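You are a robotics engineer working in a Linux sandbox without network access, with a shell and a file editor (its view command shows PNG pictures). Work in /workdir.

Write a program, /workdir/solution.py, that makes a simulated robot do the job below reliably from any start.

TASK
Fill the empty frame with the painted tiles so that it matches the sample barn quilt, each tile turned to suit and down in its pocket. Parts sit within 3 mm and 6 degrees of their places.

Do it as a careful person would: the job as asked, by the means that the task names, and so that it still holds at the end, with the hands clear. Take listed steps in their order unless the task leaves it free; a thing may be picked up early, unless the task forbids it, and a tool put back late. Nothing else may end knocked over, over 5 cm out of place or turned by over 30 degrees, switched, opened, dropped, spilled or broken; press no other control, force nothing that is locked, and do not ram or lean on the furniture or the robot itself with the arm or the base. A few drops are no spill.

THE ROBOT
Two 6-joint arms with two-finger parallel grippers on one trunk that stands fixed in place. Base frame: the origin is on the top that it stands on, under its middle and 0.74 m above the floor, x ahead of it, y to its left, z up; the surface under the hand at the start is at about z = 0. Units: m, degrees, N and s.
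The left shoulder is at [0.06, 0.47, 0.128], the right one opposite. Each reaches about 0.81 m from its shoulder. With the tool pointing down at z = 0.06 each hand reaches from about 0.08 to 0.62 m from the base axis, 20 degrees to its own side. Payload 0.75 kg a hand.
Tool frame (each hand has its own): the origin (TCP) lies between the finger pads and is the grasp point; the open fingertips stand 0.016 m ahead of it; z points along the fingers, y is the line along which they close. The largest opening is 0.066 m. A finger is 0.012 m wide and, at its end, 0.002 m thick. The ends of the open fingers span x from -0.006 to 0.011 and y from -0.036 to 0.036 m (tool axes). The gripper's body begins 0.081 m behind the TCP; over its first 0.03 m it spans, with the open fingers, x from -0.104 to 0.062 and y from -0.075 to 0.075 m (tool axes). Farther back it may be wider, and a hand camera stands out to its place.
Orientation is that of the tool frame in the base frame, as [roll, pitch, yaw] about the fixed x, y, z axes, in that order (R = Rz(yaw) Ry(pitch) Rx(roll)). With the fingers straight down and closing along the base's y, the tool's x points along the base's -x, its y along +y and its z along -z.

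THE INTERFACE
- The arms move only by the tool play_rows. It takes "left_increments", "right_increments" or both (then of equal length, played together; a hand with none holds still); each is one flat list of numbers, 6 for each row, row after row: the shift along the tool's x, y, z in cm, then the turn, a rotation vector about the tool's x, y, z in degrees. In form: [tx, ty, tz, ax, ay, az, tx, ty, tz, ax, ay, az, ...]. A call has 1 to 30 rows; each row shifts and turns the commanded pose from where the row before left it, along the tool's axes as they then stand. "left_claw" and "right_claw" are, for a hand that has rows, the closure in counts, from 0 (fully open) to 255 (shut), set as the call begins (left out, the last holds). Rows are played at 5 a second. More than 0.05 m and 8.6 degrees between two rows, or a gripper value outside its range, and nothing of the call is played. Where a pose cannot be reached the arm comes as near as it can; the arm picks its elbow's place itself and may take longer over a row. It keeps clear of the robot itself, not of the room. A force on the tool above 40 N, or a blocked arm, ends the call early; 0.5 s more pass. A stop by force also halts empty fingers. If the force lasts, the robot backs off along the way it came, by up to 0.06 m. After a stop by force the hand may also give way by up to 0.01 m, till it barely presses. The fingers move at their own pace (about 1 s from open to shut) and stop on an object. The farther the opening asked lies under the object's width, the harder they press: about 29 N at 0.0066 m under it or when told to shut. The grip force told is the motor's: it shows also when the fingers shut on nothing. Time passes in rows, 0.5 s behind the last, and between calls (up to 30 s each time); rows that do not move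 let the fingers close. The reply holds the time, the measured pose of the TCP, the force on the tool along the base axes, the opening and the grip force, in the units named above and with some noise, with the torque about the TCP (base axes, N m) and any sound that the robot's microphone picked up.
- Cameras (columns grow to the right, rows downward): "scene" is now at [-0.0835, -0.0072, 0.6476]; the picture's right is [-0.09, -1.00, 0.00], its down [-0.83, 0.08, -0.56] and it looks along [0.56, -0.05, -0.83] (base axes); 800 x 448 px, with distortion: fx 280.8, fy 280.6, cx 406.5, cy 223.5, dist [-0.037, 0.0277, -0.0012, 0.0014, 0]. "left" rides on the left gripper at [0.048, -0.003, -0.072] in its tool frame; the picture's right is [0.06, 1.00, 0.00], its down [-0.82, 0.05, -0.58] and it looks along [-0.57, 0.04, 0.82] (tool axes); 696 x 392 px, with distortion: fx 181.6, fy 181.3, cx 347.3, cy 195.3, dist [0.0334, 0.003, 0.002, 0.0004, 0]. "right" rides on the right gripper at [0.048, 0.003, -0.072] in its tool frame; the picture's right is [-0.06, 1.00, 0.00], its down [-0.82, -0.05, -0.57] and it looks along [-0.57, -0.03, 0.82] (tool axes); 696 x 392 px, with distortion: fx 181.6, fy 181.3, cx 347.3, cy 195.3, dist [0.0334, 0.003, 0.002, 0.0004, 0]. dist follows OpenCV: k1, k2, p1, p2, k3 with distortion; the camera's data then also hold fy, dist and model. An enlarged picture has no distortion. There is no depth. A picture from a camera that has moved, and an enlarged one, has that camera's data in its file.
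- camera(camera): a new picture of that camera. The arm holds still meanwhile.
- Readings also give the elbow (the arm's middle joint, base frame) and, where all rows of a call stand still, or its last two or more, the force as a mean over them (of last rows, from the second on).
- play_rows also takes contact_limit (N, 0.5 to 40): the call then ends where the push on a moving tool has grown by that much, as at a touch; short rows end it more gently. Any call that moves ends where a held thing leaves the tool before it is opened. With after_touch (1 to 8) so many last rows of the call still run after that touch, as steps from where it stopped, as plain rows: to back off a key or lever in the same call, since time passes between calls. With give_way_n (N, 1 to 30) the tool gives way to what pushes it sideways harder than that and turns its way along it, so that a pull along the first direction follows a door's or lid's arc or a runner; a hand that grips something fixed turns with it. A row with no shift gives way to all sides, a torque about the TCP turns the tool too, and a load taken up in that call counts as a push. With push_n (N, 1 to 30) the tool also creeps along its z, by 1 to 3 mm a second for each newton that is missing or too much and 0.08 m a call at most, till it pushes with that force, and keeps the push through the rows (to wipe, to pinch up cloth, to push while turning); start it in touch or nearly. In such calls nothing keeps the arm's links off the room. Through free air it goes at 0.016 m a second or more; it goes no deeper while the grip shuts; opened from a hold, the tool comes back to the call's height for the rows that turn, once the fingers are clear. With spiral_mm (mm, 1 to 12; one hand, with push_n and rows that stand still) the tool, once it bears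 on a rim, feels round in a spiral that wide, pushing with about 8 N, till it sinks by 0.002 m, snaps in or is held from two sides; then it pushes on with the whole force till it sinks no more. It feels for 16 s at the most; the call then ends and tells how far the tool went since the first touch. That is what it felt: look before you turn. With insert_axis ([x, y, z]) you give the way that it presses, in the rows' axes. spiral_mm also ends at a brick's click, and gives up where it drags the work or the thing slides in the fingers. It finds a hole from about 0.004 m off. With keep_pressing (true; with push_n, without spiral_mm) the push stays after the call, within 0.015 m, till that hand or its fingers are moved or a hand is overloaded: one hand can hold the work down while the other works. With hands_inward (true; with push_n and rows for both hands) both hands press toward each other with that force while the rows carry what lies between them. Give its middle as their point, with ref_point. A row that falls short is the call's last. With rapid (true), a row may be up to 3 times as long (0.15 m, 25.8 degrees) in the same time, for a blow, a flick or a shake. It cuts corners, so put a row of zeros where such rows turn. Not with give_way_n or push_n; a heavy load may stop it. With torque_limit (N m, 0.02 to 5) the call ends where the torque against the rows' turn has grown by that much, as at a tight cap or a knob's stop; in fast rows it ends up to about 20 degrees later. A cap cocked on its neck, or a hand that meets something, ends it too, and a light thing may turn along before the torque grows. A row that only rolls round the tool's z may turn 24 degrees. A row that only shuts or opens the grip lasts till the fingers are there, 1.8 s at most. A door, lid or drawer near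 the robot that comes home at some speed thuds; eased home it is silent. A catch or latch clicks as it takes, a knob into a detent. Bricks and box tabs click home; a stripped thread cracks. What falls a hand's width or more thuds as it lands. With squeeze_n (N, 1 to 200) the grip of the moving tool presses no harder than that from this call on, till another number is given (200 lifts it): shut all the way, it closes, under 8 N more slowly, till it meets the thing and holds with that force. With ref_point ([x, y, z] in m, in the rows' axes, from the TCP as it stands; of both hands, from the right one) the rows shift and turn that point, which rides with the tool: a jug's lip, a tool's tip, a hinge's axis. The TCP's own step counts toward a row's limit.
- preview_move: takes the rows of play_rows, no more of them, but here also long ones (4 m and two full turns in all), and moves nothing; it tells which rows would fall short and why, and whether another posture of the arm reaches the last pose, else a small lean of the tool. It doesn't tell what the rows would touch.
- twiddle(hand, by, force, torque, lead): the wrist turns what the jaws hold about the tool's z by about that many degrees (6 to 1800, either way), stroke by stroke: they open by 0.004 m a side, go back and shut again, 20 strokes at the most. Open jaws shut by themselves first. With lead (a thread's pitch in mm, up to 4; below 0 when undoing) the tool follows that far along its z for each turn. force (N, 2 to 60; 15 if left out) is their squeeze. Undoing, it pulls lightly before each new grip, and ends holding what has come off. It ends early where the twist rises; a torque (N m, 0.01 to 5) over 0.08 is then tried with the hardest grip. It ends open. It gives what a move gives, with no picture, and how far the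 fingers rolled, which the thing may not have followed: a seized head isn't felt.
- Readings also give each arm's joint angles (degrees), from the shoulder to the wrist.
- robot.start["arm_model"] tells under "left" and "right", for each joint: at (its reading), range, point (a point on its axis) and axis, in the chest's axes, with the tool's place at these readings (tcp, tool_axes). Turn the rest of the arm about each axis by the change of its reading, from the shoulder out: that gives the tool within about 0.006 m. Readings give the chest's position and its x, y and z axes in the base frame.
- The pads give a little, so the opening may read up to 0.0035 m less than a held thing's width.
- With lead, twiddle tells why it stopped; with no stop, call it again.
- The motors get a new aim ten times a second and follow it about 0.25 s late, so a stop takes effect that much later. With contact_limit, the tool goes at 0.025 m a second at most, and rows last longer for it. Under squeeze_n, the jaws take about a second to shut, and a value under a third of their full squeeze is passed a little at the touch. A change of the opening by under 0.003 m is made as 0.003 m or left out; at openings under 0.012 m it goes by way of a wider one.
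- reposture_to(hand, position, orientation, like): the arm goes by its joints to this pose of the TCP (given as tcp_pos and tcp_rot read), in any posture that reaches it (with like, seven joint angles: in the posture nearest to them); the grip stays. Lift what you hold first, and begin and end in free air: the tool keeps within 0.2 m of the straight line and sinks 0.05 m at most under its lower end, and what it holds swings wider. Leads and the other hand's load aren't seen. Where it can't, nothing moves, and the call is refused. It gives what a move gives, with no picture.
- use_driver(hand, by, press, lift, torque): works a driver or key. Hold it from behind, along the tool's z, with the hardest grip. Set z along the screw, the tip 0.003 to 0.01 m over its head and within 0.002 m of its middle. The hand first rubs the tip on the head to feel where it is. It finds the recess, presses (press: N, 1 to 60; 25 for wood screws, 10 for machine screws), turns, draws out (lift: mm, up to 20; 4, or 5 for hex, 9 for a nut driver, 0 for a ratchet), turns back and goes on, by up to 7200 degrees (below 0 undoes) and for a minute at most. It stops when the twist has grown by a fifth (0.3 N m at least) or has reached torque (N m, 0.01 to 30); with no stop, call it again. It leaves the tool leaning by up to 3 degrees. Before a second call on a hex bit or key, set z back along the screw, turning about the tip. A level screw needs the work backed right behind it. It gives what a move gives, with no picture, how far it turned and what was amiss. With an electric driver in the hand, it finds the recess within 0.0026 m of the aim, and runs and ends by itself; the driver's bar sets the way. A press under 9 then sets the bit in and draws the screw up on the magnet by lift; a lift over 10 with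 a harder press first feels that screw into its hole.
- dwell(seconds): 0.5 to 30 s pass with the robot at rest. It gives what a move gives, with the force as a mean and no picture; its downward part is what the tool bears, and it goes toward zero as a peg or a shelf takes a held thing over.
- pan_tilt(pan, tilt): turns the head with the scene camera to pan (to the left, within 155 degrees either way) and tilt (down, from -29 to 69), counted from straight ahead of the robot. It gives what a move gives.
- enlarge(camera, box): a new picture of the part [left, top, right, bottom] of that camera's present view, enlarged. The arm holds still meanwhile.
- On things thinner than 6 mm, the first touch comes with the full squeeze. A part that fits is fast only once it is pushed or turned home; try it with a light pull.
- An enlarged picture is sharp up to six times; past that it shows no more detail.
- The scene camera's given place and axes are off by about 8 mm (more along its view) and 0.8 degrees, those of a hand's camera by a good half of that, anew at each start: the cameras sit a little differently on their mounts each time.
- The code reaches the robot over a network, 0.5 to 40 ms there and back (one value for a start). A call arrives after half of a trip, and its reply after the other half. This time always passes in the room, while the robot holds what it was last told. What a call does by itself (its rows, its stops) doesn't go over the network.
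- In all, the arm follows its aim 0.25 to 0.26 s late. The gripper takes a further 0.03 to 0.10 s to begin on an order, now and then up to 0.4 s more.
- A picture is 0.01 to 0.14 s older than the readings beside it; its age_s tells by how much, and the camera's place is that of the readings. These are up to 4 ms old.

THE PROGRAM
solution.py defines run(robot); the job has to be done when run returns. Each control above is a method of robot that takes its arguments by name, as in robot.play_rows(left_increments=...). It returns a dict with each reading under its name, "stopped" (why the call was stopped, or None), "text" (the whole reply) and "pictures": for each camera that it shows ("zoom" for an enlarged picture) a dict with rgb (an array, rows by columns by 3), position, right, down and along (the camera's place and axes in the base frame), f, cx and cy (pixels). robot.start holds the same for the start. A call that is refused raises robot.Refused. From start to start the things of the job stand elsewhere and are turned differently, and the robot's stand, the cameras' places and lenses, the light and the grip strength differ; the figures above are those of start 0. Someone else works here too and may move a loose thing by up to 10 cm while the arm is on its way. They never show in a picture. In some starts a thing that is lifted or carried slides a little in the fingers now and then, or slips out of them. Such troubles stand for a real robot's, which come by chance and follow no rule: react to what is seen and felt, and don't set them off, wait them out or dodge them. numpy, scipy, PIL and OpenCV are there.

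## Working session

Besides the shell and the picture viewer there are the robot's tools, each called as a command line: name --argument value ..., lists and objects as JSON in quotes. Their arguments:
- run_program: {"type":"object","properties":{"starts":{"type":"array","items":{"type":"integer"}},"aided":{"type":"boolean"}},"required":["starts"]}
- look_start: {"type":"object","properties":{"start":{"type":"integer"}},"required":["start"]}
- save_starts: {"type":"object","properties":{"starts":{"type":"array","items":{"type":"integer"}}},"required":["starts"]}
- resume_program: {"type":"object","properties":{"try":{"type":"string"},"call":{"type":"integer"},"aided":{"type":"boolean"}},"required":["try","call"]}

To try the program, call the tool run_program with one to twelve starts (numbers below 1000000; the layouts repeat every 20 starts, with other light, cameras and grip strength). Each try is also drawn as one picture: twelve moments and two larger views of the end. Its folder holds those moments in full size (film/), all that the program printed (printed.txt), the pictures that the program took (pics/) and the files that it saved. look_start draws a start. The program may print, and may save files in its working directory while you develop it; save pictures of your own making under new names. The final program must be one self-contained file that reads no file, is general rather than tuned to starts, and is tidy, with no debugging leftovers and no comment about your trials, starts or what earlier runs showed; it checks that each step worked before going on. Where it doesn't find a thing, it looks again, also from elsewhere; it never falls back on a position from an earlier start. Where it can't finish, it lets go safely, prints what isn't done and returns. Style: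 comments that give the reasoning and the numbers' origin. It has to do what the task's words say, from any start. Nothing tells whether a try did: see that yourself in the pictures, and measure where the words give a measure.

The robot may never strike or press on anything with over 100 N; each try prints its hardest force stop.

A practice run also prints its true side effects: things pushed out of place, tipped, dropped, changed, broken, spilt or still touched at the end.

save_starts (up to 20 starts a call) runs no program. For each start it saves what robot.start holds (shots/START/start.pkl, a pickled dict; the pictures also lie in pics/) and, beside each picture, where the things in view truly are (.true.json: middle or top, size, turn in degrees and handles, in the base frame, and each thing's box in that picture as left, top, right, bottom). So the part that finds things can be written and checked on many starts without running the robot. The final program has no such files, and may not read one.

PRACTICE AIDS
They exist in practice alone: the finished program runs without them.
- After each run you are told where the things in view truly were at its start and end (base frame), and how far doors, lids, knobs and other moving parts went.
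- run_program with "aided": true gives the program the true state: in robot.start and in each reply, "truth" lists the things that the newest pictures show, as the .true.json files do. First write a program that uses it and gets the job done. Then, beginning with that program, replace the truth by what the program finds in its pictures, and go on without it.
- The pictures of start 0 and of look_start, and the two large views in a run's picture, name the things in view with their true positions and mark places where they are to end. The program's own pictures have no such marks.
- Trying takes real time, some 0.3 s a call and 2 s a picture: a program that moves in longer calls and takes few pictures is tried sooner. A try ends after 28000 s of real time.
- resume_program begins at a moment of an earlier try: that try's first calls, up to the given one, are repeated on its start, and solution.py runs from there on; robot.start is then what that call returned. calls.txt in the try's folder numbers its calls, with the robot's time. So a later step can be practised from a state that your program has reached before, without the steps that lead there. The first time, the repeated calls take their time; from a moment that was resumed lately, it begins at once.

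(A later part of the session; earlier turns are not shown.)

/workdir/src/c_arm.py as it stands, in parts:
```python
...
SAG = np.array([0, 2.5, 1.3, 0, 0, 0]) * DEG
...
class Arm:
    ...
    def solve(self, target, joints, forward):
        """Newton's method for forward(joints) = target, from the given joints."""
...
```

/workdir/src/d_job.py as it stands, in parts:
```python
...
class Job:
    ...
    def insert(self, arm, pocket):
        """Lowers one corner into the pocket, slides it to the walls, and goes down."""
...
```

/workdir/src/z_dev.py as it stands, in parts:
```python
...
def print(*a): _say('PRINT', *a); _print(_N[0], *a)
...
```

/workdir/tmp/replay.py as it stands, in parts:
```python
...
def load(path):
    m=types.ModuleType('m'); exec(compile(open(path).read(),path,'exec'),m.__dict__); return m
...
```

```bash
cd /workdir; cat > tmp/q4.py <<'E'
import pickle,glob,numpy as np,sys; sys.path.insert(0,'tmp')
np.set_printoptions(precision=2,suppress=True,linewidth=220)
D=np.pi/180
def skew(p): return np.array([[0,-p[2],p[1]],[p[2],0,-p[0]],[-p[1],p[0],0]])
def data(name,side):
    M,F,I=pickle.load(open('tmp/D_%s.pkl'%name,'rb'))
    out=[]; hist=[]
    for d in M:
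        if d['side']!=side or not d['known']: continue
        hist+=list(d['aims'])
        if d['k'] is None or d['k'].get('touching'): continue
        A=np.array(hist[-80:]); ch=np.diff(A,axis=0); edge=np.zeros(6); ok=np.zeros(6,bool)
        for j in range(6):
            # simulated play operator, from both extremes
            res=[]
            for half in (d['band1'][1][j]*1.4+0.05*D,):
                q=A[0,j]
                for a in A[:,j]: q=np.clip(q,a-half,a+half)
                e=(A[-1,j]-q)/half
            edge[j]=np.sign(e); ok[j]=abs(e)>.98 and edge[j]*(d['q1'][j]-d['q0'][j])>-100
        out.append(dict(d,edge=edge,ok=ok))
    return out
def design(R,useG):
    rows=[];y=[];idx=[]
    for k,d in enumerate(R):
        Ji=np.linalg.inv(d['J']); p=d['tips'][:3,3]-(.3,0,.05)
        G=Ji@np.block([[np.eye(3)*1e-3,-skew(p)*D],[np.zeros((3,3)),np.eye(3)*D]])/D
        lead=(d['aims'][-1]-d['q1'])/D; L=d['J'][2]
        for j in range(6):
            if d['ok'][j]:
                r=np.zeros(6+6+6+3+2); r[j]=1; r[6+j]=d['edge'][j]
                if useG: r[12:18]=-G[j]
                if j in(1,2,3): r[18+j-1]=L[j]
                if j in(1,2): r[21+j-1]=abs(L[j])*d['edge'][j]
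                rows.append(r); y.append(lead[j]); idx.append((k,j))
    return np.array(rows),np.array(y),np.array(idx)
if __name__=='__main__':
  for name in ('011_start0','011_start3','011_start10','011_start16'):
    for side in('left','right'):
        R=data(name,side)
        for useG in(0,1):
            A,y,idx=design(R,useG)
            c=np.linalg.solve(A.T@A+1e-3*np.eye(A.shape[1]),A.T@y); r=y-A@c
            print(name[4:],side,useG,np.array([r[idx[:,1]==j].std() for j in range(6)]),'G',c[12:18],'mid',c[:6],'half',c[6:12],c[18:]) if useG else print(name[4:],side,len(R),np.array([r[idx[:,1]==j].std() for j in range(6)]))
E
python tmp/q4.py
```

```text
start0 left 73 [0.18 0.22 0.49 0.13 0.35 0.2 ]
start0 left 1 [0.15 0.2  0.43 0.14 0.33 0.2 ] G [27.9  15.04 -1.23  0.18 -0.14  3.33] mid [-3.36  0.61 -1.87 -0.08  0.04 -0.02] half [0.11 0.09 0.79 0.12 0.21 0.18] [ 3.37 -4.13  1.14  1.52 -0.9 ]
start0 right 164 [0.26 0.42 0.73 0.15 0.45 0.29]
start0 right 1 [0.23 0.31 0.44 0.16 0.3  0.28] G [23.5  -9.68  2.7  -0.   -0.08 -2.72] mid [-2.7   0.39 -1.49 -0.03  0.63  0.01] half [ 0.14 -0.1   0.52  0.14  0.1   0.11] [ 3.47 -1.09  0.79  1.81 -0.15]
start3 left 27 [0.24 0.41 0.79 0.12 0.45 0.31]
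start3 left 1 [0.24 0.4  0.78 0.13 0.45 0.31] G [-8.94 -4.51 -0.56 -0.01 -0.08 -1.23] mid [ 1.08 -0.02 -2.68 -0.06 -0.26 -0.01] half [0.16 0.31 2.57 0.13 0.21 0.12] [ 2.32 -8.36  2.5   1.12 -7.07]
start3 right 132 [0.22 0.25 0.43 0.17 0.37 0.23]
start3 right 1 [0.21 0.24 0.36 0.18 0.34 0.23] G [-11.85   6.98   3.12   0.29   0.36   1.29] mid [ 1.4   0.55 -1.39  0.22  0.27 -0.01] half [ 0.09 -0.19  1.74  0.09  0.25  0.08] [ 3.56 -2.43  3.27  2.23 -4.26]
start10 left 103 [0.2  0.25 0.32 0.12 0.23 0.24]
start10 left 1 [0.19 0.21 0.26 0.12 0.23 0.23] G [ 7.22  3.2   0.15  0.04 -0.06  1.13] mid [-0.85  0.02  0.69 -0.05  0.08  0.22] half [ 0.08  0.15 -0.01  0.13  0.24  0.13] [2.27 3.95 0.31 1.06 1.32]
start10 right 77 [0.18 0.19 0.24 0.13 0.21 0.24]
start10 right 1 [0.18 0.17 0.24 0.13 0.2  0.22] G [-1.83  0.49 -1.39 -0.12 -0.15  0.17] mid [ 0.23  0.35  0.42 -0.15 -0.34  0.09] half [ 0.09  0.27 -0.13  0.13  0.19  0.13] [2.82 2.24 1.25 0.74 1.76]
start16 left 85 [0.2  0.32 0.44 0.14 0.32 0.28]
start16 left 1 [0.16 0.24 0.38 0.13 0.29 0.26] G [11.13  4.88 -0.86  0.05 -0.    1.54] mid [-1.24 -0.12  0.82 -0.04  0.    0.17] half [0.1  0.29 0.62 0.1  0.26 0.21] [ 2.22  4.15  4.3   0.8  -0.83]
start16 right 77 [0.14 0.2  0.51 0.15 0.32 0.23]
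start16 right 1 [0.12 0.16 0.37 0.15 0.29 0.21] G [-4.92  1.38 -1.02 -0.04 -0.16  0.67] mid [ 0.53  0.31 -2.02 -0.04 -0.09 -0.06] half [ 0.11 -0.08  1.08  0.1   0.2   0.16] [ 3.03 -5.86  3.81  1.81 -2.13]
```

```bash
cd /workdir; cat > tmp/q5.py <<'E'
from q4 import *
R=data(sys.argv[1],sys.argv[2])
for d in R[int(sys.argv[3]):int(sys.argv[4])]:
    L=d['J'][2]
    mid=np.array([0,2.5,1.3,0,0,0])*L; half=np.array([.13,0,.42,.08,.2,.18])+np.array([0,1.6,0,0,0,0])*abs(L)
    r=(d['aims'][-1]-d['q1'])/D-mid-d['edge']*half
    t=d['J']@(r*D)
    print(d['n']+1,'F' if d['k'].get('fine') else ' ','rows %2d'%len(d['aims']),(d['tips'][:3,3]*1000).round(),'el %3d'%(d['q1'][2]/D),' '.join('%s%5.2f%s'%('+' if e>0 else '-',x,' ' if o else '?') for x,o,e in zip(r,d['ok'],d['edge'])),'task',np.r_[t[:3]*1000,t[3:]/D].round(1),'W',d['W'])
E
python tmp/q5.py 011_start0 right 60 105
```

```text
242   rows 27 [ 268. -419.  240.] el 106 --0.61  --0.25  - 0.19  - 0.11  +-0.36  --0.59  task [ 0.6 -2.1  0.   0.2 -0.4  0. ] W [ 0.3   1.2  -2.7   0.15 -0.09 -0.01]
274   rows 14 [ 358. -458.  121.] el 111 --0.45  + 0.05  --0.03? - 0.35? --0.11  --0.41  task [ 0.6 -1.3 -0.2  0.4 -0.1 -0.1] W [-5.9   0.7  -1.7  -0.04  0.13  0.  ]
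276   rows 15 [ 470. -271.  121.] el  69 - 0.01  +-0.13  - 0.23  + 0.13? +-0.25  - 0.03  task [-0.3  0.5 -0.2  0.2 -0.1 -0. ] W [-8.4  -4.5  -3.1   0.05 -0.13  0.  ]
278   rows 14 [421. -76. 124.] el  30 +-0.40  +-1.78  - 3.89  - 0.18? +-1.78  +-0.31  task [-0.3 -5.1 -2.6 -0.1  0.4  0. ] W [-0.1   0.4   2.7   0.    0.08  0.01]
280   rows 14 [269. -39. 119.] el  64 +-0.29  --0.48  + 0.47  + 0.27  --0.24  +-0.23  task [ 0.9 -1.7  1.6  0.3  0.1 -0.1] W [ 6.4  11.1   1.7  -0.14  0.01  0.01]
282   rows 17 [ 249. -239.  119.] el 112 --0.42  --0.35  + 0.07  - 0.09? - 0.23  --0.15  task [ 0.7 -2.3  1.6  0.1  0.  -0.3] W [ 5.1   6.3   1.5  -0.1   0.14  0.  ]
284   rows 18 [ 268. -418.  240.] el 106 --0.92  --0.13  - 0.10  - 0.18  +-0.11  --0.70  task [ 0.5 -3.2 -0.   0.2 -0.  -0.2] W [ 0.4  -0.1  -3.1   0.08 -0.09 -0.01]
285   rows 26 [ 368. -144.   70.] el  82 +-0.30  +-0.28  - 0.30  - 0.20? --0.06  +-0.29  task [ 0.4 -2.1  0.7  0.2  0.1 -0.1] W [-6.1  -5.7   0.4  -0.01  0.11  0.  ]
287   rows  6 [ 367. -145.   42.] el  84 +-0.46? +-0.23  + 0.22  + 0.26? --0.07  +-0.48  task [ 1.5 -2.5  0.8  0.2  0.1 -0.1] W [ 0.8   1.3   2.2  -0.08  0.14 -0.02]
289 F rows  5 [ 367. -144.   38.] el  84 +-0.42? +-0.40  + 0.52  --0.02  --0.36  +-0.28? task [ 1.7 -3.2  0.7  0.2 -0.2 -0.1] W [ 0.2   1.6   2.8  -0.11  0.11 -0.05]
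290 F rows  4 [ 366. -145.   36.] el  85 +-0.40? +-0.42  +-0.06? + 0.19? +-0.14? +-0.30  task [ 2.8 -0.9  3.6  0.6 -0.3 -0.2] W [ 3.    3.4   1.4  -0.12  0.1  -0.01]
291 F rows  3 [ 366. -145.   36.] el  85 +-0.39? +-0.43  + 0.23  + 0.20? --0.25  --0.18? task [ 1.9 -1.6  2.3  0.5 -0.2 -0.3] W [ 2.2   0.5   2.2  -0.11  0.12 -0.01]
292 F rows  4 [ 366. -145.   27.] el  85 +-0.39? +-0.18  + 0.08  + 0.14? - 0.06  --0.08? task [ 1.6 -2.2  1.1  0.1  0.1 -0.4] W [ 0.6   0.7   1.6  -0.09  0.12  0.02]
294   rows 35 [126. -89.  24.] el 104 +-0.29? +-0.43  + 0.43  +-0.03? --0.16  +-0.43  task [ 1.7 -1.9  1.1  0.2 -0.   0.2] W [ 0.4   0.7   3.6  -0.14  0.01  0.03]
301   rows 27 [ 267. -419.  240.] el 106 --0.67  --0.05  - 0.07  - 0.12  +-0.37  --0.34  task [ 1.5 -2.1 -0.2  0.2 -0.3 -0.3] W [ 0.3   0.1  -3.9   0.07 -0.1   0.04]
305   rows 34 [366. -57.  54.] el  59 +-0.21? +-0.59  + 0.51  - 0.10  --0.06  --0.11? task [ 0.4 -2.1  2.8  0.2  0.  -0.1] W [ 0.9   1.    2.1  -0.09  0.17 -0.06]
308   rows 22 [ 366. -101.   55.] el  74 --0.27  +-0.66  + 0.69  - 0.15? --0.25  --0.13  task [ 0.2 -2.6  2.2  0.3 -0.  -0.2] W [ 0.3   1.5   2.4  -0.09  0.14 -0.03]
310   rows 33 [ 164. -231.   69.] el 130 +-0.10  --0.72  + 0.49  --0.24  +-0.12  + 0.30  task [ 0.5 -2.2  1.4  0.4 -0.3 -0.2] W [ 0.9   5.9  -1.8   0.14 -0.05  0.02]
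313   rows  8 [ 159. -231.   32.] el 135 +-0.09  +-0.46  + 0.26  --0.27  - 0.21  + 0.15  task [ 0.7 -2.   1.3 -0.  -0.2 -0.1] W [-0.2   1.3   3.8  -0.15  0.03 -0.08]
315 F rows  7 [ 164. -231.   18.] el 136 - 0.07  +-0.55  + 0.09  --0.05  - 0.59  +-0.12  task [-0.2 -1.6  2.3 -0.2 -0.2  0.1] W [ 0.    1.4   2.   -0.1   0.07 -0.03]
317   rows 38 [ 364. -144.   56.] el  84 --0.37  +-0.51  + 0.20  + 0.33  - 0.35  --0.31  task [ 0.  -2.5  3.2  0.2  0.2 -0.2] W [ 0.4  -0.2   1.9  -0.17  0.08  0.01]
320 F rows  4 [ 365. -143.   49.] el  85 --0.26? +-0.73  + 0.48  + 0.06  --0.00  --0.25? task [ 0.1 -2.5  3.6  0.2 -0.1 -0. ] W [ 1.4   1.    1.2  -0.1   0.12  0.04]
321 F rows  6 [ 365. -145.   42.] el  85 --0.27? +-0.39  + 0.22  - 0.24? - 0.13  --0.39? task [ 0.1 -1.7  2.1  0.2  0.1  0. ] W [ 0.8   0.7   3.5  -0.05  0.13 -0.05]
326 F rows  6 [ 364. -144.   48.] el  78 +-0.39  +-0.49  - 0.24  - 0.09  + 0.12  +-0.28  task [ 1.3 -2.8  2.9  0.2  0.  -0.2] W [-5.9  -6.5  -1.7   0.14 -0.05  0.03]
327 F rows  6 [ 363. -144.   39.] el  79 --0.37? +-0.73  + 0.41  +-0.01? --0.15  +-0.62? task [ 1.6 -2.6  3.9  0.4 -0.3  0.3] W [ 2.3   1.5   2.3  -0.1   0.11 -0.06]
328 F rows  3 [ 364. -145.   37.] el  80 --0.32? +-0.71? +-0.10? - 0.12? - 0.31  --0.24? task [ 1.8 -1.3  6.2  0.4 -0.2 -0.1] W [0.9  1.1  0.3  0.05 0.05 0.  ]
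329 F rows  4 [ 364. -145.   37.] el  79 --0.33? +-0.20  --0.14  + 0.27? + 0.29  --0.28? task [ 1.2 -1.3  2.3  0.2  0.2 -0.2] W [-6.   -5.6  -0.4   0.11 -0.11 -0.01]
334 F rows  5 [ 366. -144.   47.] el  68 +-0.29  +-0.74  - 0.71  --0.18  +-0.34  +-0.38  task [ 1.2 -3.1  2.8  0.2 -0.3  0.2] W [-6.9  -7.4  -0.6   0.17 -0.02 -0.01]
335 F rows  5 [ 366. -144.   41.] el  69 +-0.27? +-1.01  + 1.14  --0.13  --0.59  +-0.33  task [ 0.4 -3.5  3.   0.3 -0.3  0.2] W [ 0.8   1.4   2.5  -0.02  0.09  0.02]
336 F rows  4 [ 366. -146.   41.] el  69 +-0.29? +-1.04  + 0.51? - 0.15  +-0.32  --0.15? task [ 1.2 -1.4  5.9  0.7 -0.4 -0.1] W [ 1.7   1.1   0.5   0.17 -0.06  0.01]
337 F rows  4 [ 365. -145.   41.] el  69 +-0.31? +-1.07  + 0.48? + 0.05? --0.35? --0.17? task [ 1.8 -1.5  6.4  0.8 -0.5 -0.1] W [-1.   -2.3   0.2   0.   -0.03  0.02]
343   rows  6 [ 368. -141.   45.] el  66 +-0.30  +-0.72  - 0.79  + 0.10  --0.37  +-0.35  task [ 0.4 -2.7  2.2  0.3 -0.   0.1] W [-6.   -7.    0.2  -0.11  0.13  0.01]
349   rows 15 [ 349. -343.   71.] el 115 --0.46  --0.43  + 0.49  + 0.24  --0.33  +-0.57  task [-0.6 -2.3  0.2  0.3 -0.1  0. ] W [ 6.2   2.2   0.   -0.14  0.09 -0.01]
351   rows  8 [ 343. -342.   35.] el 118 --0.76  +-0.18  +-0.04  + 0.39  - 0.33  --0.93  task [ 0.6 -3.2  1.2  0.3  0.3 -0.1] W [ 0.9   0.8   2.4  -0.1   0.12  0.03]
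353 F rows  7 [ 345. -343.   21.] el 119 --0.50? +-0.16  +-0.09  --0.04  - 0.34  +-0.94? task [ 0.9 -2.9  1.3 -0.   0.1  0.4] W [ 1.    0.2   3.   -0.05  0.16 -0.03]
355   rows 31 [325. -15.  57.] el  50 +-0.34? +-1.00  + 1.35  - 0.01  --0.72  +-0.26? task [ 1.7 -3.3  2.5  0.3 -0.1 -0. ] W [ 1.5   1.9   2.1  -0.08  0.12 -0.03]
358 F rows  5 [325. -15.  55.] el  50 +-0.26  +-0.97  + 1.14  --0.12  --0.64  +-0.14  task [ 1.7 -2.7  3.3  0.3 -0.3 -0. ] W [ 0.8   2.2   2.2  -0.09  0.14  0.01]
359 F rows  4 [324. -17.  54.] el  50 +-0.25  +-1.10  + 0.66? --0.13  +-0.56  +-0.17? task [ 2.6 -1.1  7.   0.8 -0.6 -0. ] W [-3.1  -4.2  -1.2   0.18 -0.05  0.  ]
360 F rows  3 [324. -18.  55.] el  50 +-0.27  +-0.99  - 1.31? --0.08  +-0.90? +-0.19? task [ 1.8 -2.4  2.6  0.5 -0.3  0. ] W [ -6.4  -11.4   -1.9    0.18  -0.04   0.  ]
361 F rows  7 [325. -16.  43.] el  52 +-0.26? +-1.26  + 0.95  --0.12  --0.36  +-0.02  task [ 1.9 -2.5  7.1  0.5 -0.4 -0.2] W [ 2.    4.8   1.5  -0.2   0.01  0.01]
362 F rows  3 [324. -16.  43.] el  52 +-0.24  +-1.31  + 0.62? --0.19  +-0.63? + 0.05  task [ 3.  -0.5  9.1  1.  -0.8 -0.2] W [-3.5  -7.   -1.    0.14 -0.1   0.01]
363 F rows  3 [324. -16.  42.] el  52 +-0.23  +-1.29  + 0.50? --0.19  +-0.53? + 0.05? task [ 3.1 -0.3  9.6  1.1 -0.8 -0.2] W [ 1.3   2.2   0.7  -0.11  0.02  0.03]
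368 F rows  6 [326. -16.  48.] el  37 --0.15  +-1.44  - 2.16  + 0.01  +-1.14  --0.01  task [ 0.1 -2.4  2.8  0.4 -0.2 -0.2] W [ -8.1  -13.4   -1.4    0.08  -0.15   0.02]
369 F rows  5 [325. -18.  51.] el  37 +-0.05? +-1.42  - 1.94? --0.06? +-0.82  +-0.01? task [-0.7 -2.3  3.9  0.2 -0.2 -0.1] W [-0.9  -0.9   0.5  -0.05  0.13  0.01]
370 F rows  4 [325. -16.  54.] el  36 +-0.15? +-1.60  - 2.36? - 0.03? +-1.21? +-0.12? task [-0.1 -2.5  3.5  0.4 -0.2 -0.1] W [ 1.4   0.3   1.3  -0.08  0.15  0.05]
```

```bash
cd /workdir; cat > tmp/q6.py <<'E'
from q4 import *
for name in ('011_start0','011_start3','011_start10','011_start16'):
  for side in('left','right'):
    R=[d for d in data(name,side) if d['ok'][[0,1,2,4]].all() and abs(d['q1']-d['q0'])[[0,1,2,4]].min()>.15*D]
    def basis(d):
        L=d['J'][2]; e=d['edge']; B=np.zeros((6,12))
        for j in range(6): B[j,j]=-e[j]
        B[1,6]=-e[1]*abs(L[1]); B[2,7]=-e[2]*abs(L[2]); B[1,8]=L[1]; B[2,9]=L[2]; B[0,10]=1; B[:,11]=L*d['held']
        return B
    for mode in ('pinv','three','wrist'):
        def P(d):
            Jv=d['J'][:3]
            if mode=='pinv': return np.linalg.pinv(Jv.T)
            if mode=='three': return np.c_[np.linalg.inv(Jv[:,:3].T),np.zeros((3,3))]
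            return np.linalg.inv(d['J'].T)[:3]
        A=np.vstack([P(d)@basis(d) for d in R]); y=np.concatenate([d['W'][:3] for d in R])
        c=np.linalg.solve(A.T@A+1e-2*np.eye(12),A.T@y); r=(y-A@c).reshape(-1,3)
        print(name[4:],side,mode,len(R),'res',r.std(0),'mad',np.median(abs(r),0)*1.48,c)
E
python tmp/q6.py; python - <<'E'
import pickle
s,L=pickle.load(open('/workdir/runs/011_start0/log.pkl','rb'))
print(L[354][2]['text']); print(L[357][2]['text'])
E
```

```text
start0 left pinv 31 res [2.92 3.42 2.93] mad [2.59 2.42 3.6 ] [ 0.12 -0.67  2.46  0.    0.22 -7.68  4.95 -0.16 -0.58 -2.81  0.04 -2.7 ]
start0 left three 31 res [1.93 2.79 3.25] mad [1.84 2.01 4.12] [ 0.07  0.15  1.65  0.    0.    0.    2.47 -2.3  -1.35 -2.7   0.01 -1.22]
start0 left wrist 31 res [1.43 2.4  1.03] mad [1.18 1.48 1.26] [-0.01  0.1   1.74  0.75  0.12  0.1   2.69 -4.3  -1.   -1.01  0.03  0.  ]
start0 right pinv 73 res [2.32 3.11 2.43] mad [2.16 1.95 3.  ] [ 0.08 -0.67  1.8   0.21  0.09 12.77  5.26  2.14 -0.62 -0.17  0.04 -1.45]
start0 right three 73 res [1.68 2.32 2.81] mad [1.21 1.32 3.08] [ 0.04 -0.01  1.15  0.    0.    0.    2.83 -0.04 -0.5  -0.13  0.05 -0.88]
start0 right wrist 73 res [1.87 2.16 1.52] mad [1.15 1.23 1.42] [ 0.01  0.48  1.73  0.32 -0.09  0.05  1.38 -4.06 -0.93 -0.11  0.05  0.46]
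start3 left pinv 16 res [2.03 1.85 2.41] mad [1.78 1.75 2.46] [ 0.04  3.18 -6.49  0.17 -1.35 -0.49 -5.21 29.89  0.01 -2.36  0.01  1.05]
start3 left three 16 res [1.64 1.76 2.17] mad [2.31 1.64 3.13] [ 0.06  1.14 -4.16  0.    0.    0.   -1.59 19.33 -1.2  -1.96  0.01  1.86]
start3 left wrist 16 res [1.41 1.7  1.58] mad [2.09 1.51 1.93] [ 0.06  0.62 -3.33 -0.99  0.13  0.2   0.06 13.38 -0.74 -0.08 -0.07  0.94]
start3 right pinv 52 res [2.58 2.44 2.6 ] mad [2.6  1.07 3.32] [  0.05   0.75   8.6   -0.04  -0.51   0.07   1.58 -22.7    0.16  -0.92   0.05  -2.74]
start3 right three 52 res [1.44 1.35 2.81] mad [1.49 0.87 3.61] [ 0.05  0.72  2.94  0.    0.    0.    0.87 -5.56 -0.25 -0.63  0.04 -2.53]
start3 right wrist 52 res [1.16 1.17 0.97] mad [1.06 0.63 0.96] [ 0.04  1.18 -1.34 -0.39 -0.01 -0.   -0.59  7.6  -0.1  -0.34  0.05  0.1 ]
start10 left pinv 58 res [1.75 1.43 1.57] mad [2.05 0.94 1.3 ] [-0.01 -0.57  3.69 -0.05  0.13  5.6   4.44 -8.55 -1.05 -1.27  0.02  0.05]
start10 left three 58 res [1.14 0.96 1.78] mad [1.28 0.79 1.37] [-0.    0.09  1.19  0.    0.    0.    2.3  -1.36 -1.01 -1.15  0.01  0.81]
start10 left wrist 58 res [0.75 0.74 0.55] mad [0.63 0.63 0.38] [ 0.01  0.09  1.05 -0.19  0.05 -0.03  2.52 -1.4  -1.   -0.51  0.01  0.72]
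start10 right pinv 38 res [1.66 1.74 2.01] mad [1.89 1.16 1.92] [ 0.08 -0.35 -0.91 -0.05  0.11 -1.92  3.95  9.77 -0.41 -0.87  0.06 -0.58]
start10 right three 38 res [1.12 1.35 2.18] mad [1.18 0.87 1.47] [ 0.05  0.29  0.37  0.    0.    0.    1.73  2.24 -0.65 -0.92  0.03  1.04]
start10 right wrist 38 res [1.09 1.21 0.84] mad [0.74 0.99 1.02] [ 0.05 -0.1   1.21  0.13  0.13  0.03  2.9  -2.01 -1.09 -0.22  0.02  0.41]
start16 left pinv 38 res [1.81 1.56 1.74] mad [1.14 1.04 1.59] [ 0.08 -0.51 -0.46  0.11  0.43  0.25  4.43  9.02 -0.49 -0.24 -0.03 -0.9 ]
start16 left three 38 res [1.1  1.23 2.08] mad [0.72 0.75 1.65] [ 0.04  0.35  0.11  0.    0.    0.    1.62  3.01 -0.4  -0.5  -0.    0.9 ]
start16 left wrist 38 res [0.92 0.99 0.84] mad [0.42 0.67 0.67] [ 0.05  0.3   0.76  0.21  0.14  0.03  2.16 -0.65 -1.1  -0.23 -0.04  0.54]
start16 right pinv 36 res [1.61 1.56 1.85] mad [0.95 0.92 1.62] [ 0.11 -0.14 -0.58  0.04  0.29  0.1   3.13  9.16  0.07 -0.78 -0.04 -0.78]
start16 right three 36 res [1.23 1.34 2.16] mad [1.01 1.04 2.21] [ 0.06  0.55 -0.49  0.    0.    0.    0.57  5.11 -0.03 -0.5  -0.03  0.49]
start16 right wrist 36 res [1.1  1.62 0.83] mad [1.24 1.01 1.1 ] [ 0.05  0.52 -0.72  0.16  0.1   0.07  1.05  4.56 -0.75  0.02 -0.06  0.95]
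time_s: 759.1
left_tcp_pos: [0.2866, 0.4273, 0.262]
left_tcp_rot: [177.0, 2.6, 179.0]
left_contact_force: [0.1, -0.4, -0.6]
left_torque: [-0.01, -0.02, 0.01]
left_finger_gap: 0.0658
left_finger_force: 0.1
left_joint angles: [13.7, -25.2, 0.0, 108.2, -3.5, 95.2, 12.3]
left_elbow: [-0.0121, 0.4869, 0.425]
right_tcp_pos: [0.3497, -0.0137, 0.0735]
right_tcp_rot: [-173.8, 3.2, -178.9]
right_contact_force: [0.6, 1.3, 2.8]
right_torque: [-0.13, 0.14, 0.02]
right_finger_gap: 0.0389
right_finger_force: 29.3
right_joint angles: [59.8, 44.9, 0.0, 50.2, -5.9, 88.6, 59.2]
right_elbow: [0.1879, -0.2509, 0.2979]
right joints allow a turn about the tool's z of: [110.0, -230.0]
chest position: [-0.0001, 0.0, 0.1281]
chest axes: [[1.0, 0.0, 0.0], [0.0, 1.0, 0.0], [0.0, 0.0, 1.0]]
head pan, tilt: [-0.1, 54.0]
time_s: 761.5
left_tcp_pos: [0.2866, 0.4273, 0.262]
left_tcp_rot: [177.0, 2.6, 179.0]
left_contact_force: [-0.2, -0.3, -0.3]
left_torque: [0.03, 0.03, 0.04]
left_finger_gap: 0.0658
left_finger_force: 0.0
left_joint angles: [13.7, -25.2, 0.0, 108.2, -3.5, 95.2, 12.3]
left_elbow: [-0.0121, 0.4869, 0.425]
right_tcp_pos: [0.3504, -0.0138, 0.0698]
right_tcp_rot: [-173.9, 3.4, -178.9]
right_contact_force: [0.8, 2.2, 2.2]
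right_torque: [-0.09, 0.14, 0.01]
right_finger_gap: 0.0389
right_finger_force: 28.9
right_joint angles: [59.8, 44.9, 0.0, 50.8, -6.0, 87.7, 59.2]
right_elbow: [0.188, -0.25, 0.2981]
right joints allow a turn about the tool's z of: [110.0, -230.0]
chest position: [-0.0001, 0.0, 0.1281]
chest axes: [[1.0, 0.0, 0.0], [0.0, 1.0, 0.0], [0.0, 0.0, 1.0]]
head pan, tilt: [-0.1, 54.0]
```

```bash
cd /workdir; cat > tmp/q7.py <<'E'
from q4 import *
for name in ('011_start0','011_start3','011_start10','011_start16'):
  for side in('left','right'):
    R=data(name,side); rows=[]
    for d in R:
        if not d['ok'][[0,1,2,4]].all() or abs(d['q1']-d['q0'])[[0,1,2,4]].min()<.15*D: continue
        L=d['J'][2]
        mid=np.array([0,2.5,1.3,0,0,0])*L; half=np.array([.13,0,.42,.08,.2,.18])+np.array([0,1.6,0,0,0,0])*abs(L)
        r=(d['aims'][-1]-d['q1'])/D-mid-d['edge']*half*d['ok']
        t=d['J']@(r*D); rows.append(np.r_[d['n'],d['tips'][2,3]>.2,t[:3]*1000,t[3:]/D])
    rows=np.array(rows); low=rows[rows[:,1]==0]; print(name,side,'park',rows[rows[:,1]==1][:,2:].mean(0))
    for c in np.array_split(low,max(1,len(low)//14)): print('   %3d-%3d'%(c[0,0],c[-1,0]),np.median(c[:,2:],0),'sd',c[:,2:].std(0))
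E
python tmp/q7.py
```

```text
011_start0 left park [ 0.87  0.83  0.16 -0.08  0.17  0.02]
     6-576 [ 0.74 -0.39 -0.13 -0.1   0.11 -0.03] sd [0.97 0.86 1.28 0.14 0.14 0.13]
011_start0 right park [ 1.11 -2.17  0.57  0.08 -0.11 -0.09]
    19-109 [ 0.01  0.48 -0.19 -0.08  0.13  0.05] sd [0.67 0.75 0.59 0.12 0.11 0.16]
   115-307 [ 0.36 -0.94  1.53  0.04 -0.04 -0.04] sd [0.71 1.6  1.25 0.17 0.16 0.17]
   309-424 [ 0.41 -2.53  2.26  0.22 -0.06 -0.12] sd [0.87 0.46 1.24 0.18 0.16 0.14]
   426-593 [ 0.09 -2.79  0.76 -0.   -0.05  0.01] sd [0.69 1.05 0.76 0.18 0.1  0.21]
011_start3 left park [-1.44 -0.35 -0.25 -0.01 -0.09  0.1 ]
     6-453 [-0.79 -0.81 -0.2   0.02  0.07  0.09] sd [1.49 1.21 1.05 0.1  0.14 0.15]
011_start3 right park [ 0.79 -0.03 -1.24 -0.25  0.   -0.01]
    19- 68 [ 0.74  0.48 -0.04 -0.08  0.02 -0.02] sd [1.08 0.87 0.93 0.09 0.14 0.18]
    72-231 [ 0.68 -0.17 -1.81 -0.23  0.13  0.1 ] sd [0.91 0.88 1.86 0.16 0.2  0.16]
   262-440 [-0.32 -1.11 -3.5  -0.32 -0.05  0.12] sd [1.09 1.12 0.72 0.16 0.11 0.18]
011_start10 left park [ 1.48  1.1  -0.34  0.09  0.19 -0.11]
     6-157 [-0.33 -0.49 -0.69  0.04  0.14 -0.07] sd [1.06 1.05 0.79 0.13 0.15 0.19]
   159-331 [ 1.17  0.76 -0.31  0.06  0.01 -0.09] sd [1.21 0.67 0.88 0.14 0.1  0.11]
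   333-436 [ 0.56  1.85 -0.52  0.2   0.14 -0.11] sd [0.85 0.66 0.9  0.16 0.13 0.13]
011_start10 right park [ 1.96  0.32 -1.73  0.01  0.24 -0.07]
    20-224 [ 0.84  0.38 -0.68 -0.03 -0.    0.07] sd [0.95 0.82 0.72 0.14 0.15 0.17]
   228-428 [ 1.03  0.38 -0.97  0.09  0.1  -0.13] sd [0.98 0.89 0.86 0.12 0.12 0.16]
011_start16 left park [ 0.24  1.51  0.52  0.09  0.1  -0.22]
     6-181 [ 0.03 -0.31 -0.23 -0.02 -0.01 -0.06] sd [0.75 1.04 1.12 0.12 0.13 0.14]
   183-389 [ 0.38  0.9   0.91 -0.08 -0.13 -0.17] sd [0.97 0.99 1.13 0.14 0.2  0.18]
011_start16 right park [ 1.03  1.38 -0.17  0.06  0.36  0.07]
    19-151 [ 0.48  0.66 -0.1  -0.04  0.12 -0.09] sd [0.72 0.75 1.19 0.11 0.15 0.18]
   162-406 [ 0.45  0.49  0.29 -0.07  0.19  0.02] sd [0.96 0.6  0.91 0.1  0.18 0.12]
```

```bash
cd /workdir; cat > tmp/q8.py <<'E'
from q4 import *
S=np.array([0.06,0.2,0.15,0.06,0.1,0.06,0.04,0.15,0.1,0.05,0.06,0.05])
DATA=[data(n,s) for n in ('011_start0','011_start3','011_start10','011_start16') for s in('left','right')]
def run(dc=.5,df=.15,off=0,off0=.3,sw=.15,N=(0.05,0.12,0.1,0.07,0.07,0.1),rot=0,SAG=(0,2.5,1.3,0,0,0),FR=(.13,0,.42,.08,.2,.18),LF=(0,1.6,0,0,0,0),sz=1,learn=True):
    E=[];X=[]
    for R in DATA:
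        x=np.zeros(18); P=np.diag(np.r_[S*sz,[off0 if off else 0]*3,[.05 if rot else 0]*3]**2); n=0
        for d in R:
            L=d['J'][2]; Ji=np.linalg.inv(d['J']); fine=d['k'].get('fine')
            P=P+np.diag(np.r_[(df if fine else dc)*S*np.repeat([1,.3],6),[off*(.5 if fine else 1)]*3,[rot*(.5 if fine else 1)]*3]**2)
            H=np.hstack([np.eye(6),np.diag(d['edge']),Ji[:,:3]*1e-3/D,Ji[:,3:]])
            r=(d['aims'][-1]-d['q1'])/D-np.array(SAG)*L-d['edge']*(np.array(FR)+np.array(LF)*abs(L))-H@x
            ok=d['ok']&(abs(d['q1']-d['q0'])>.08*D)
            if ok[[1,2]].all() and d['tips'][2,3]<.09:
                t=d['J']@(r*ok*D); E.append(np.r_[t[:3]*1000,r[1:3],d['q1'][2]/D,d['edge'][1:3],bool(fine)])
            Rn=np.diag(np.where(ok,N,100)**2)+sw**2*Ji[:,3:]@Ji[:,3:].T
            K=P@H.T@np.linalg.inv(H@P@H.T+Rn)
            if learn: x=x+K@(r*ok); P=P-K@H@P
        X.append(x)
    return np.array(E),np.array(X)
def show(**k):
    E,X=run(**k); dn=(E[:,6]>0)&(E[:,7]>0)
    print(k,len(E),'rms',np.sqrt((E[:,:5]**2).mean(0)),'down',dn.sum(),np.sqrt((E[dn,:5]**2).mean(0)),'mean',E[dn,2].mean().round(2)); return E,X
if __name__=='__main__':
    show(learn=False); show()
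    for dc,df,off in((.5,.15,.2),(.2,.1,.2),(.1,.05,.2),(.1,.05,.35),(0,0,.2),(0,0,.35),(0,0,.5)): show(dc=dc,df=df,off=off)
    show(dc=.1,df=.05,off=.3,rot=.02); show(dc=.1,df=.05,off=.3,sw=.25); E,X=show(dc=.05,df=.02,off=.3,rot=.02,sz=.6); print(X); print(X.mean(0))
E
python tmp/q8.py
```

```text
{'learn': False} 416 rms [1.03 1.29 1.81 0.42 0.61] down 279 [0.96 1.16 1.82 0.38 0.51] mean 0.06
{} 416 rms [1.06 1.03 1.32 0.27 0.48] down 279 [0.83 0.81 1.3  0.24 0.37] mean 0.22
{'dc': 0.5, 'df': 0.15, 'off': 0.2} 416 rms [0.91 0.94 1.21 0.22 0.37] down 279 [0.76 0.73 1.23 0.19 0.3 ] mean 0.19
{'dc': 0.2, 'df': 0.1, 'off': 0.2} 416 rms [0.87 0.9  1.17 0.22 0.37] down 279 [0.72 0.7  1.22 0.19 0.3 ] mean 0.18
{'dc': 0.1, 'df': 0.05, 'off': 0.2} 416 rms [0.86 0.89 1.17 0.22 0.37] down 279 [0.71 0.69 1.24 0.19 0.3 ] mean 0.17
{'dc': 0.1, 'df': 0.05, 'off': 0.35} 416 rms [0.87 0.94 1.16 0.22 0.38] down 279 [0.72 0.71 1.23 0.19 0.3 ] mean 0.16
{'dc': 0, 'df': 0, 'off': 0.2} 416 rms [0.85 0.9  1.2  0.22 0.36] down 279 [0.7  0.69 1.29 0.2  0.3 ] mean 0.22
{'dc': 0, 'df': 0, 'off': 0.35} 416 rms [0.87 0.95 1.19 0.22 0.38] down 279 [0.72 0.72 1.27 0.2  0.3 ] mean 0.2
{'dc': 0, 'df': 0, 'off': 0.5} 416 rms [0.89 0.98 1.18 0.23 0.39] down 279 [0.74 0.75 1.26 0.2  0.3 ] mean 0.19
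{'dc': 0.1, 'df': 0.05, 'off': 0.3, 'rot': 0.02} 416 rms [0.86 0.91 1.16 0.22 0.37] down 279 [0.71 0.7  1.23 0.19 0.3 ] mean 0.17
{'dc': 0.1, 'df': 0.05, 'off': 0.3, 'sw': 0.25} 416 rms [0.87 0.91 1.16 0.22 0.37] down 279 [0.73 0.7  1.23 0.2  0.3 ] mean 0.17
{'dc': 0.05, 'df': 0.02, 'off': 0.3, 'rot': 0.02, 'sz': 0.6} 416 rms [0.85 0.92 1.16 0.22 0.37] down 279 [0.71 0.7  1.23 0.2  0.3 ] mean 0.17
[[ 0.06  0.06 -0.09 -0.01  0.01 -0.   -0.02 -0.    0.    0.05 -0.03 -0.02  0.1   0.12  0.29 -0.09  0.14  0.05]
 [ 0.03  0.03 -0.11 -0.    0.05 -0.01 -0.01 -0.03 -0.02  0.06 -0.06 -0.05  1.63 -1.59  1.11 -0.1  -0.03  0.09]
 [-0.04 -0.    0.03 -0.01  0.01  0.01 -0.   -0.02 -0.04  0.06 -0.   -0.01 -1.36 -0.39 -0.65 -0.05 -0.02  0.09]
 [-0.01  0.2   0.04 -0.02  0.06 -0.   -0.06  0.03  0.03 -0.02  0.01 -0.08  0.34  0.71  0.31 -0.03 -0.27  0.14]
 [ 0.16  0.19 -0.02  0.03 -0.04  0.02 -0.05 -0.03 -0.06  0.04 -0.04 -0.03  0.9   2.71  0.9   0.07  0.08  0.05]
 [ 0.03  0.14 -0.04 -0.02 -0.03  0.   -0.03 -0.11 -0.04  0.04 -0.03 -0.05  1.21  0.02 -0.7   0.15  0.07 -0.1 ]
 [ 0.11  0.04  0.04 -0.02 -0.01  0.02 -0.03  0.05 -0.02  0.04  0.04 -0.01  0.07  1.13  2.36 -0.1  -0.12 -0.12]
 [ 0.    0.12  0.09  0.06 -0.02  0.02 -0.04 -0.04 -0.03  0.01  0.03 -0.03  1.65  0.96  1.84  0.04  0.11  0.01]]
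[ 0.04  0.1  -0.01  0.    0.    0.01 -0.03 -0.02 -0.02  0.04 -0.01 -0.03  0.57  0.46  0.68 -0.01 -0.01  0.03]
```

```bash
cd /workdir; cat > tmp/q9.py <<'E'
from q8 import *
rows=[]
for a,R in enumerate(DATA):
    for d in R:
        ok=d['ok']&(abs(d['q1']-d['q0'])>.08*D)
        if not(ok[[1,2]].all() and d['tips'][2,3]<.09): continue
        L=d['J'][2]; r=(d['aims'][-1]-d['q1'])/D-np.array((0,2.5,1.3,0,0,0))*L-d['edge']*(np.array((.13,0,.42,.08,.2,.18))+np.array((0,1.6,0,0,0,0))*abs(L))
        A=np.vstack([d['aim0'],d['aims']]); v=(A[-2]-A[-3])/D if len(A)>2 else np.zeros(6)
        z=(L[1:3]@r[1:3]+L[4]*r[4]*ok[4])*D*1000
        # rows since the shoulder / elbow last turned
        def since(j):
            c=np.diff(A[:-1,j])*d['edge'][j]; k=0
            while k<len(c) and c[-1-k]>=-1e-6: k+=1
            return k,c[len(c)-k:].sum()/D
        rows.append([a,z,*d['edge'][1:3],bool(d['k'].get('fine')),d['held'],abs(v[1]),abs(v[2]),d['q1'][2]/D,*since(1),*since(2),d['W'][2],d['n']])
r=np.array(rows)
for a in range(8): k=r[:,0]==a; r[k,1]-=np.median(r[k&(r[:,2]>0)&(r[:,3]>0),1])
for e1 in(1,-1):
  for e2 in(1,-1):
    for f in(0,1):
      for h in (0,1):
        k=(r[:,2]==e1)&(r[:,3]==e2)&(r[:,4]==f)&(r[:,5]==h)
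        if k.sum()>3: print(e1,e2,'fine',f,'held',h,k.sum(),'z %.2f sd %.2f'%(r[k,1].mean(),r[k,1].std()),'v',r[k,6:8].mean(0),'Fz %.1f sd %.1f corr %.2f'%(r[k,13].mean(),r[k,13].std(),np.corrcoef(r[k,1],r[k,13])[0,1]))
k=(r[:,2]>0)&(r[:,3]>0)
for name,c in(('vsh',6),('vel',7),('el',8),('rows sh',9),('run sh',10),('rows el',11),('run el',12)):
    s=r[k][np.argsort(r[k,c])]; print(name,*['| %.2f: %.2f±%.2f'%(np.median(p[:,c]),p[:,1].mean(),p[:,1].std()) for p in np.array_split(s,6)])
E
python tmp/q9.py
```

```text
1 1 fine 0 held 0 105 z 0.04 sd 1.26 v [0.42 0.52] Fz 2.6 sd 0.8 corr -0.45
1 1 fine 0 held 1 59 z -0.13 sd 1.18 v [0.26 0.47] Fz 2.8 sd 0.5 corr -0.22
1 1 fine 1 held 0 57 z -0.06 sd 1.19 v [0.27 0.24] Fz 2.6 sd 0.7 corr -0.24
1 1 fine 1 held 1 58 z 1.02 sd 1.65 v [0.12 0.26] Fz 2.2 sd 0.8 corr -0.35
1 -1 fine 0 held 0 66 z -0.52 sd 1.34 v [0.07 0.05] Fz -1.0 sd 1.0 corr 0.03
1 -1 fine 1 held 1 25 z 0.33 sd 1.07 v [1.29 1.82] Fz -1.0 sd 0.5 corr -0.37
-1 1 fine 0 held 0 38 z -0.07 sd 1.23 v [0.02 0.13] Fz -0.7 sd 0.8 corr -0.07
-1 1 fine 1 held 1 4 z 0.33 sd 1.86 v [1.09 2.39] Fz -0.3 sd 0.6 corr 0.88
vsh | 0.00: 1.36±1.70 | 0.17: 0.03±1.35 | 0.23: 0.11±1.02 | 0.29: -0.10±1.08 | 0.38: -0.25±1.22 | 0.66: -0.05±1.20
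vel | 0.10: 0.17±0.93 | 0.22: -0.22±1.30 | 0.37: 0.18±1.50 | 0.44: 0.53±1.58 | 0.53: 0.56±1.51 | 0.71: -0.08±1.26
el | 53.71: 0.82±1.85 | 72.69: 0.45±1.50 | 83.51: -0.17±1.36 | 88.23: 0.22±1.07 | 103.60: -0.25±1.04 | 131.24: 0.05±1.00
rows sh | 3.00: 0.68±1.69 | 4.00: 0.44±1.46 | 5.00: -0.21±1.09 | 6.00: 0.06±1.42 | 11.00: 0.00±1.38 | 29.00: 0.15±1.01
run sh | 0.00: 1.31±1.68 | 1.04: -0.20±1.20 | 1.89: -0.03±1.25 | 2.62: 0.03±1.16 | 5.75: -0.15±1.23 | 43.19: 0.17±1.15
rows el | 3.00: 0.94±1.48 | 4.00: 0.21±1.30 | 4.00: 0.19±1.31 | 5.50: -0.25±0.92 | 6.00: 0.38±1.63 | 8.00: -0.35±1.20
run el | 0.58: 0.34±1.21 | 1.32: 0.15±1.47 | 1.92: 0.15±1.27 | 2.41: 0.54±1.49 | 3.58: 0.24±1.54 | 6.60: -0.29±1.19
```

```bash
cd /workdir; cat > tmp/q10.py <<'E'
from q4 import *
X=[];T=[]
for name in ('011_start0','011_start3','011_start10','011_start16'):
    M,F,I=pickle.load(open('tmp/D_%s.pkl'%name,'rb'))
    for d in M:
        if d['known'] and d['k'] and d['k'].get('touching') and d['k'].get('fine'):
            X.append(d['aims'][-1]-d['q1']-d['band1'][0]); T.append(d['J'].T@d['W'])
X=np.array(X);T=np.array(T)
for j in range(6):
    k=abs(T[:,j])>np.percentile(abs(T[:,j]),60)
    print(j,'K',-(T[k,j]**2).sum()/(T[k,j]*X[k,j]).sum(),'corr',np.corrcoef(T[:,j],X[:,j])[0,1].round(2),'max lead',abs(X[:,j]).max()/D, 'max tau',abs(T[:,j]).max())
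o=np.argsort(-abs(X[:,4]))[:10]; print(np.c_[X[o]/D,T[o]])
E
python tmp/q10.py
```

```text
0 K 321.11070289252683 corr -0.38 max lead 0.5910504004405014 max tau 0.9592980318127697
1 K 293.00269985425865 corr -0.69 max lead 2.3497317792646024 max tau 9.53258269433448
2 K 307.88910436016334 corr -0.24 max lead 2.3823613313268117 max tau 5.439943228497319
3 K 153.57627381153625 corr -0.48 max lead 0.39343762074286 max tau 0.6625880566880576
4 K 2513.131499787162 corr 0.02 max lead 1.260466818454799 max tau 3.035020491053503
5 K 20.93006465939633 corr -0.5 max lead 0.6205349597066986 max tau 0.1127057656643423
[[-0.13  0.3   1.55  0.15 -1.26  0.05 -0.12 -6.05 -3.75 -0.11 -0.23 -0.08]
 [ 0.1  -0.82  1.43  0.04 -1.16  0.22 -0.07  0.32 -0.56 -0.01 -0.87 -0.03]
 [ 0.01  0.55  1.12  0.03 -1.16  0.19  0.09 -4.74 -2.75  0.09  0.28  0.03]
 [ 0.1   0.68  0.9   0.12 -1.13  0.09 -0.43 -4.28 -1.87  0.02  0.56  0.02]
 [ 0.1  -0.07  1.42 -0.15 -1.12  0.2  -0.17 -0.36 -0.11  0.01  0.16  0.05]
 [-0.06  0.79  1.03 -0.07 -1.11  0.26 -0.35 -4.85 -2.29 -0.18  0.61 -0.01]
 [-0.12  0.94  1.07 -0.33 -1.09 -0.17  0.16 -6.39 -3.76  0.03  0.12  0.  ]
 [ 0.13  0.66  0.99  0.2  -1.09 -0.01  0.13 -2.    0.03  0.07  1.28  0.04]
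 [ 0.28  1.31  1.63  0.38 -1.06  0.15  0.04 -7.62 -3.88 -0.48  0.75  0.02]
 [ 0.25 -0.06  1.54  0.12 -1.03  0.31 -0.59 -1.1  -1.73 -0.17 -1.3   0.02]]
```

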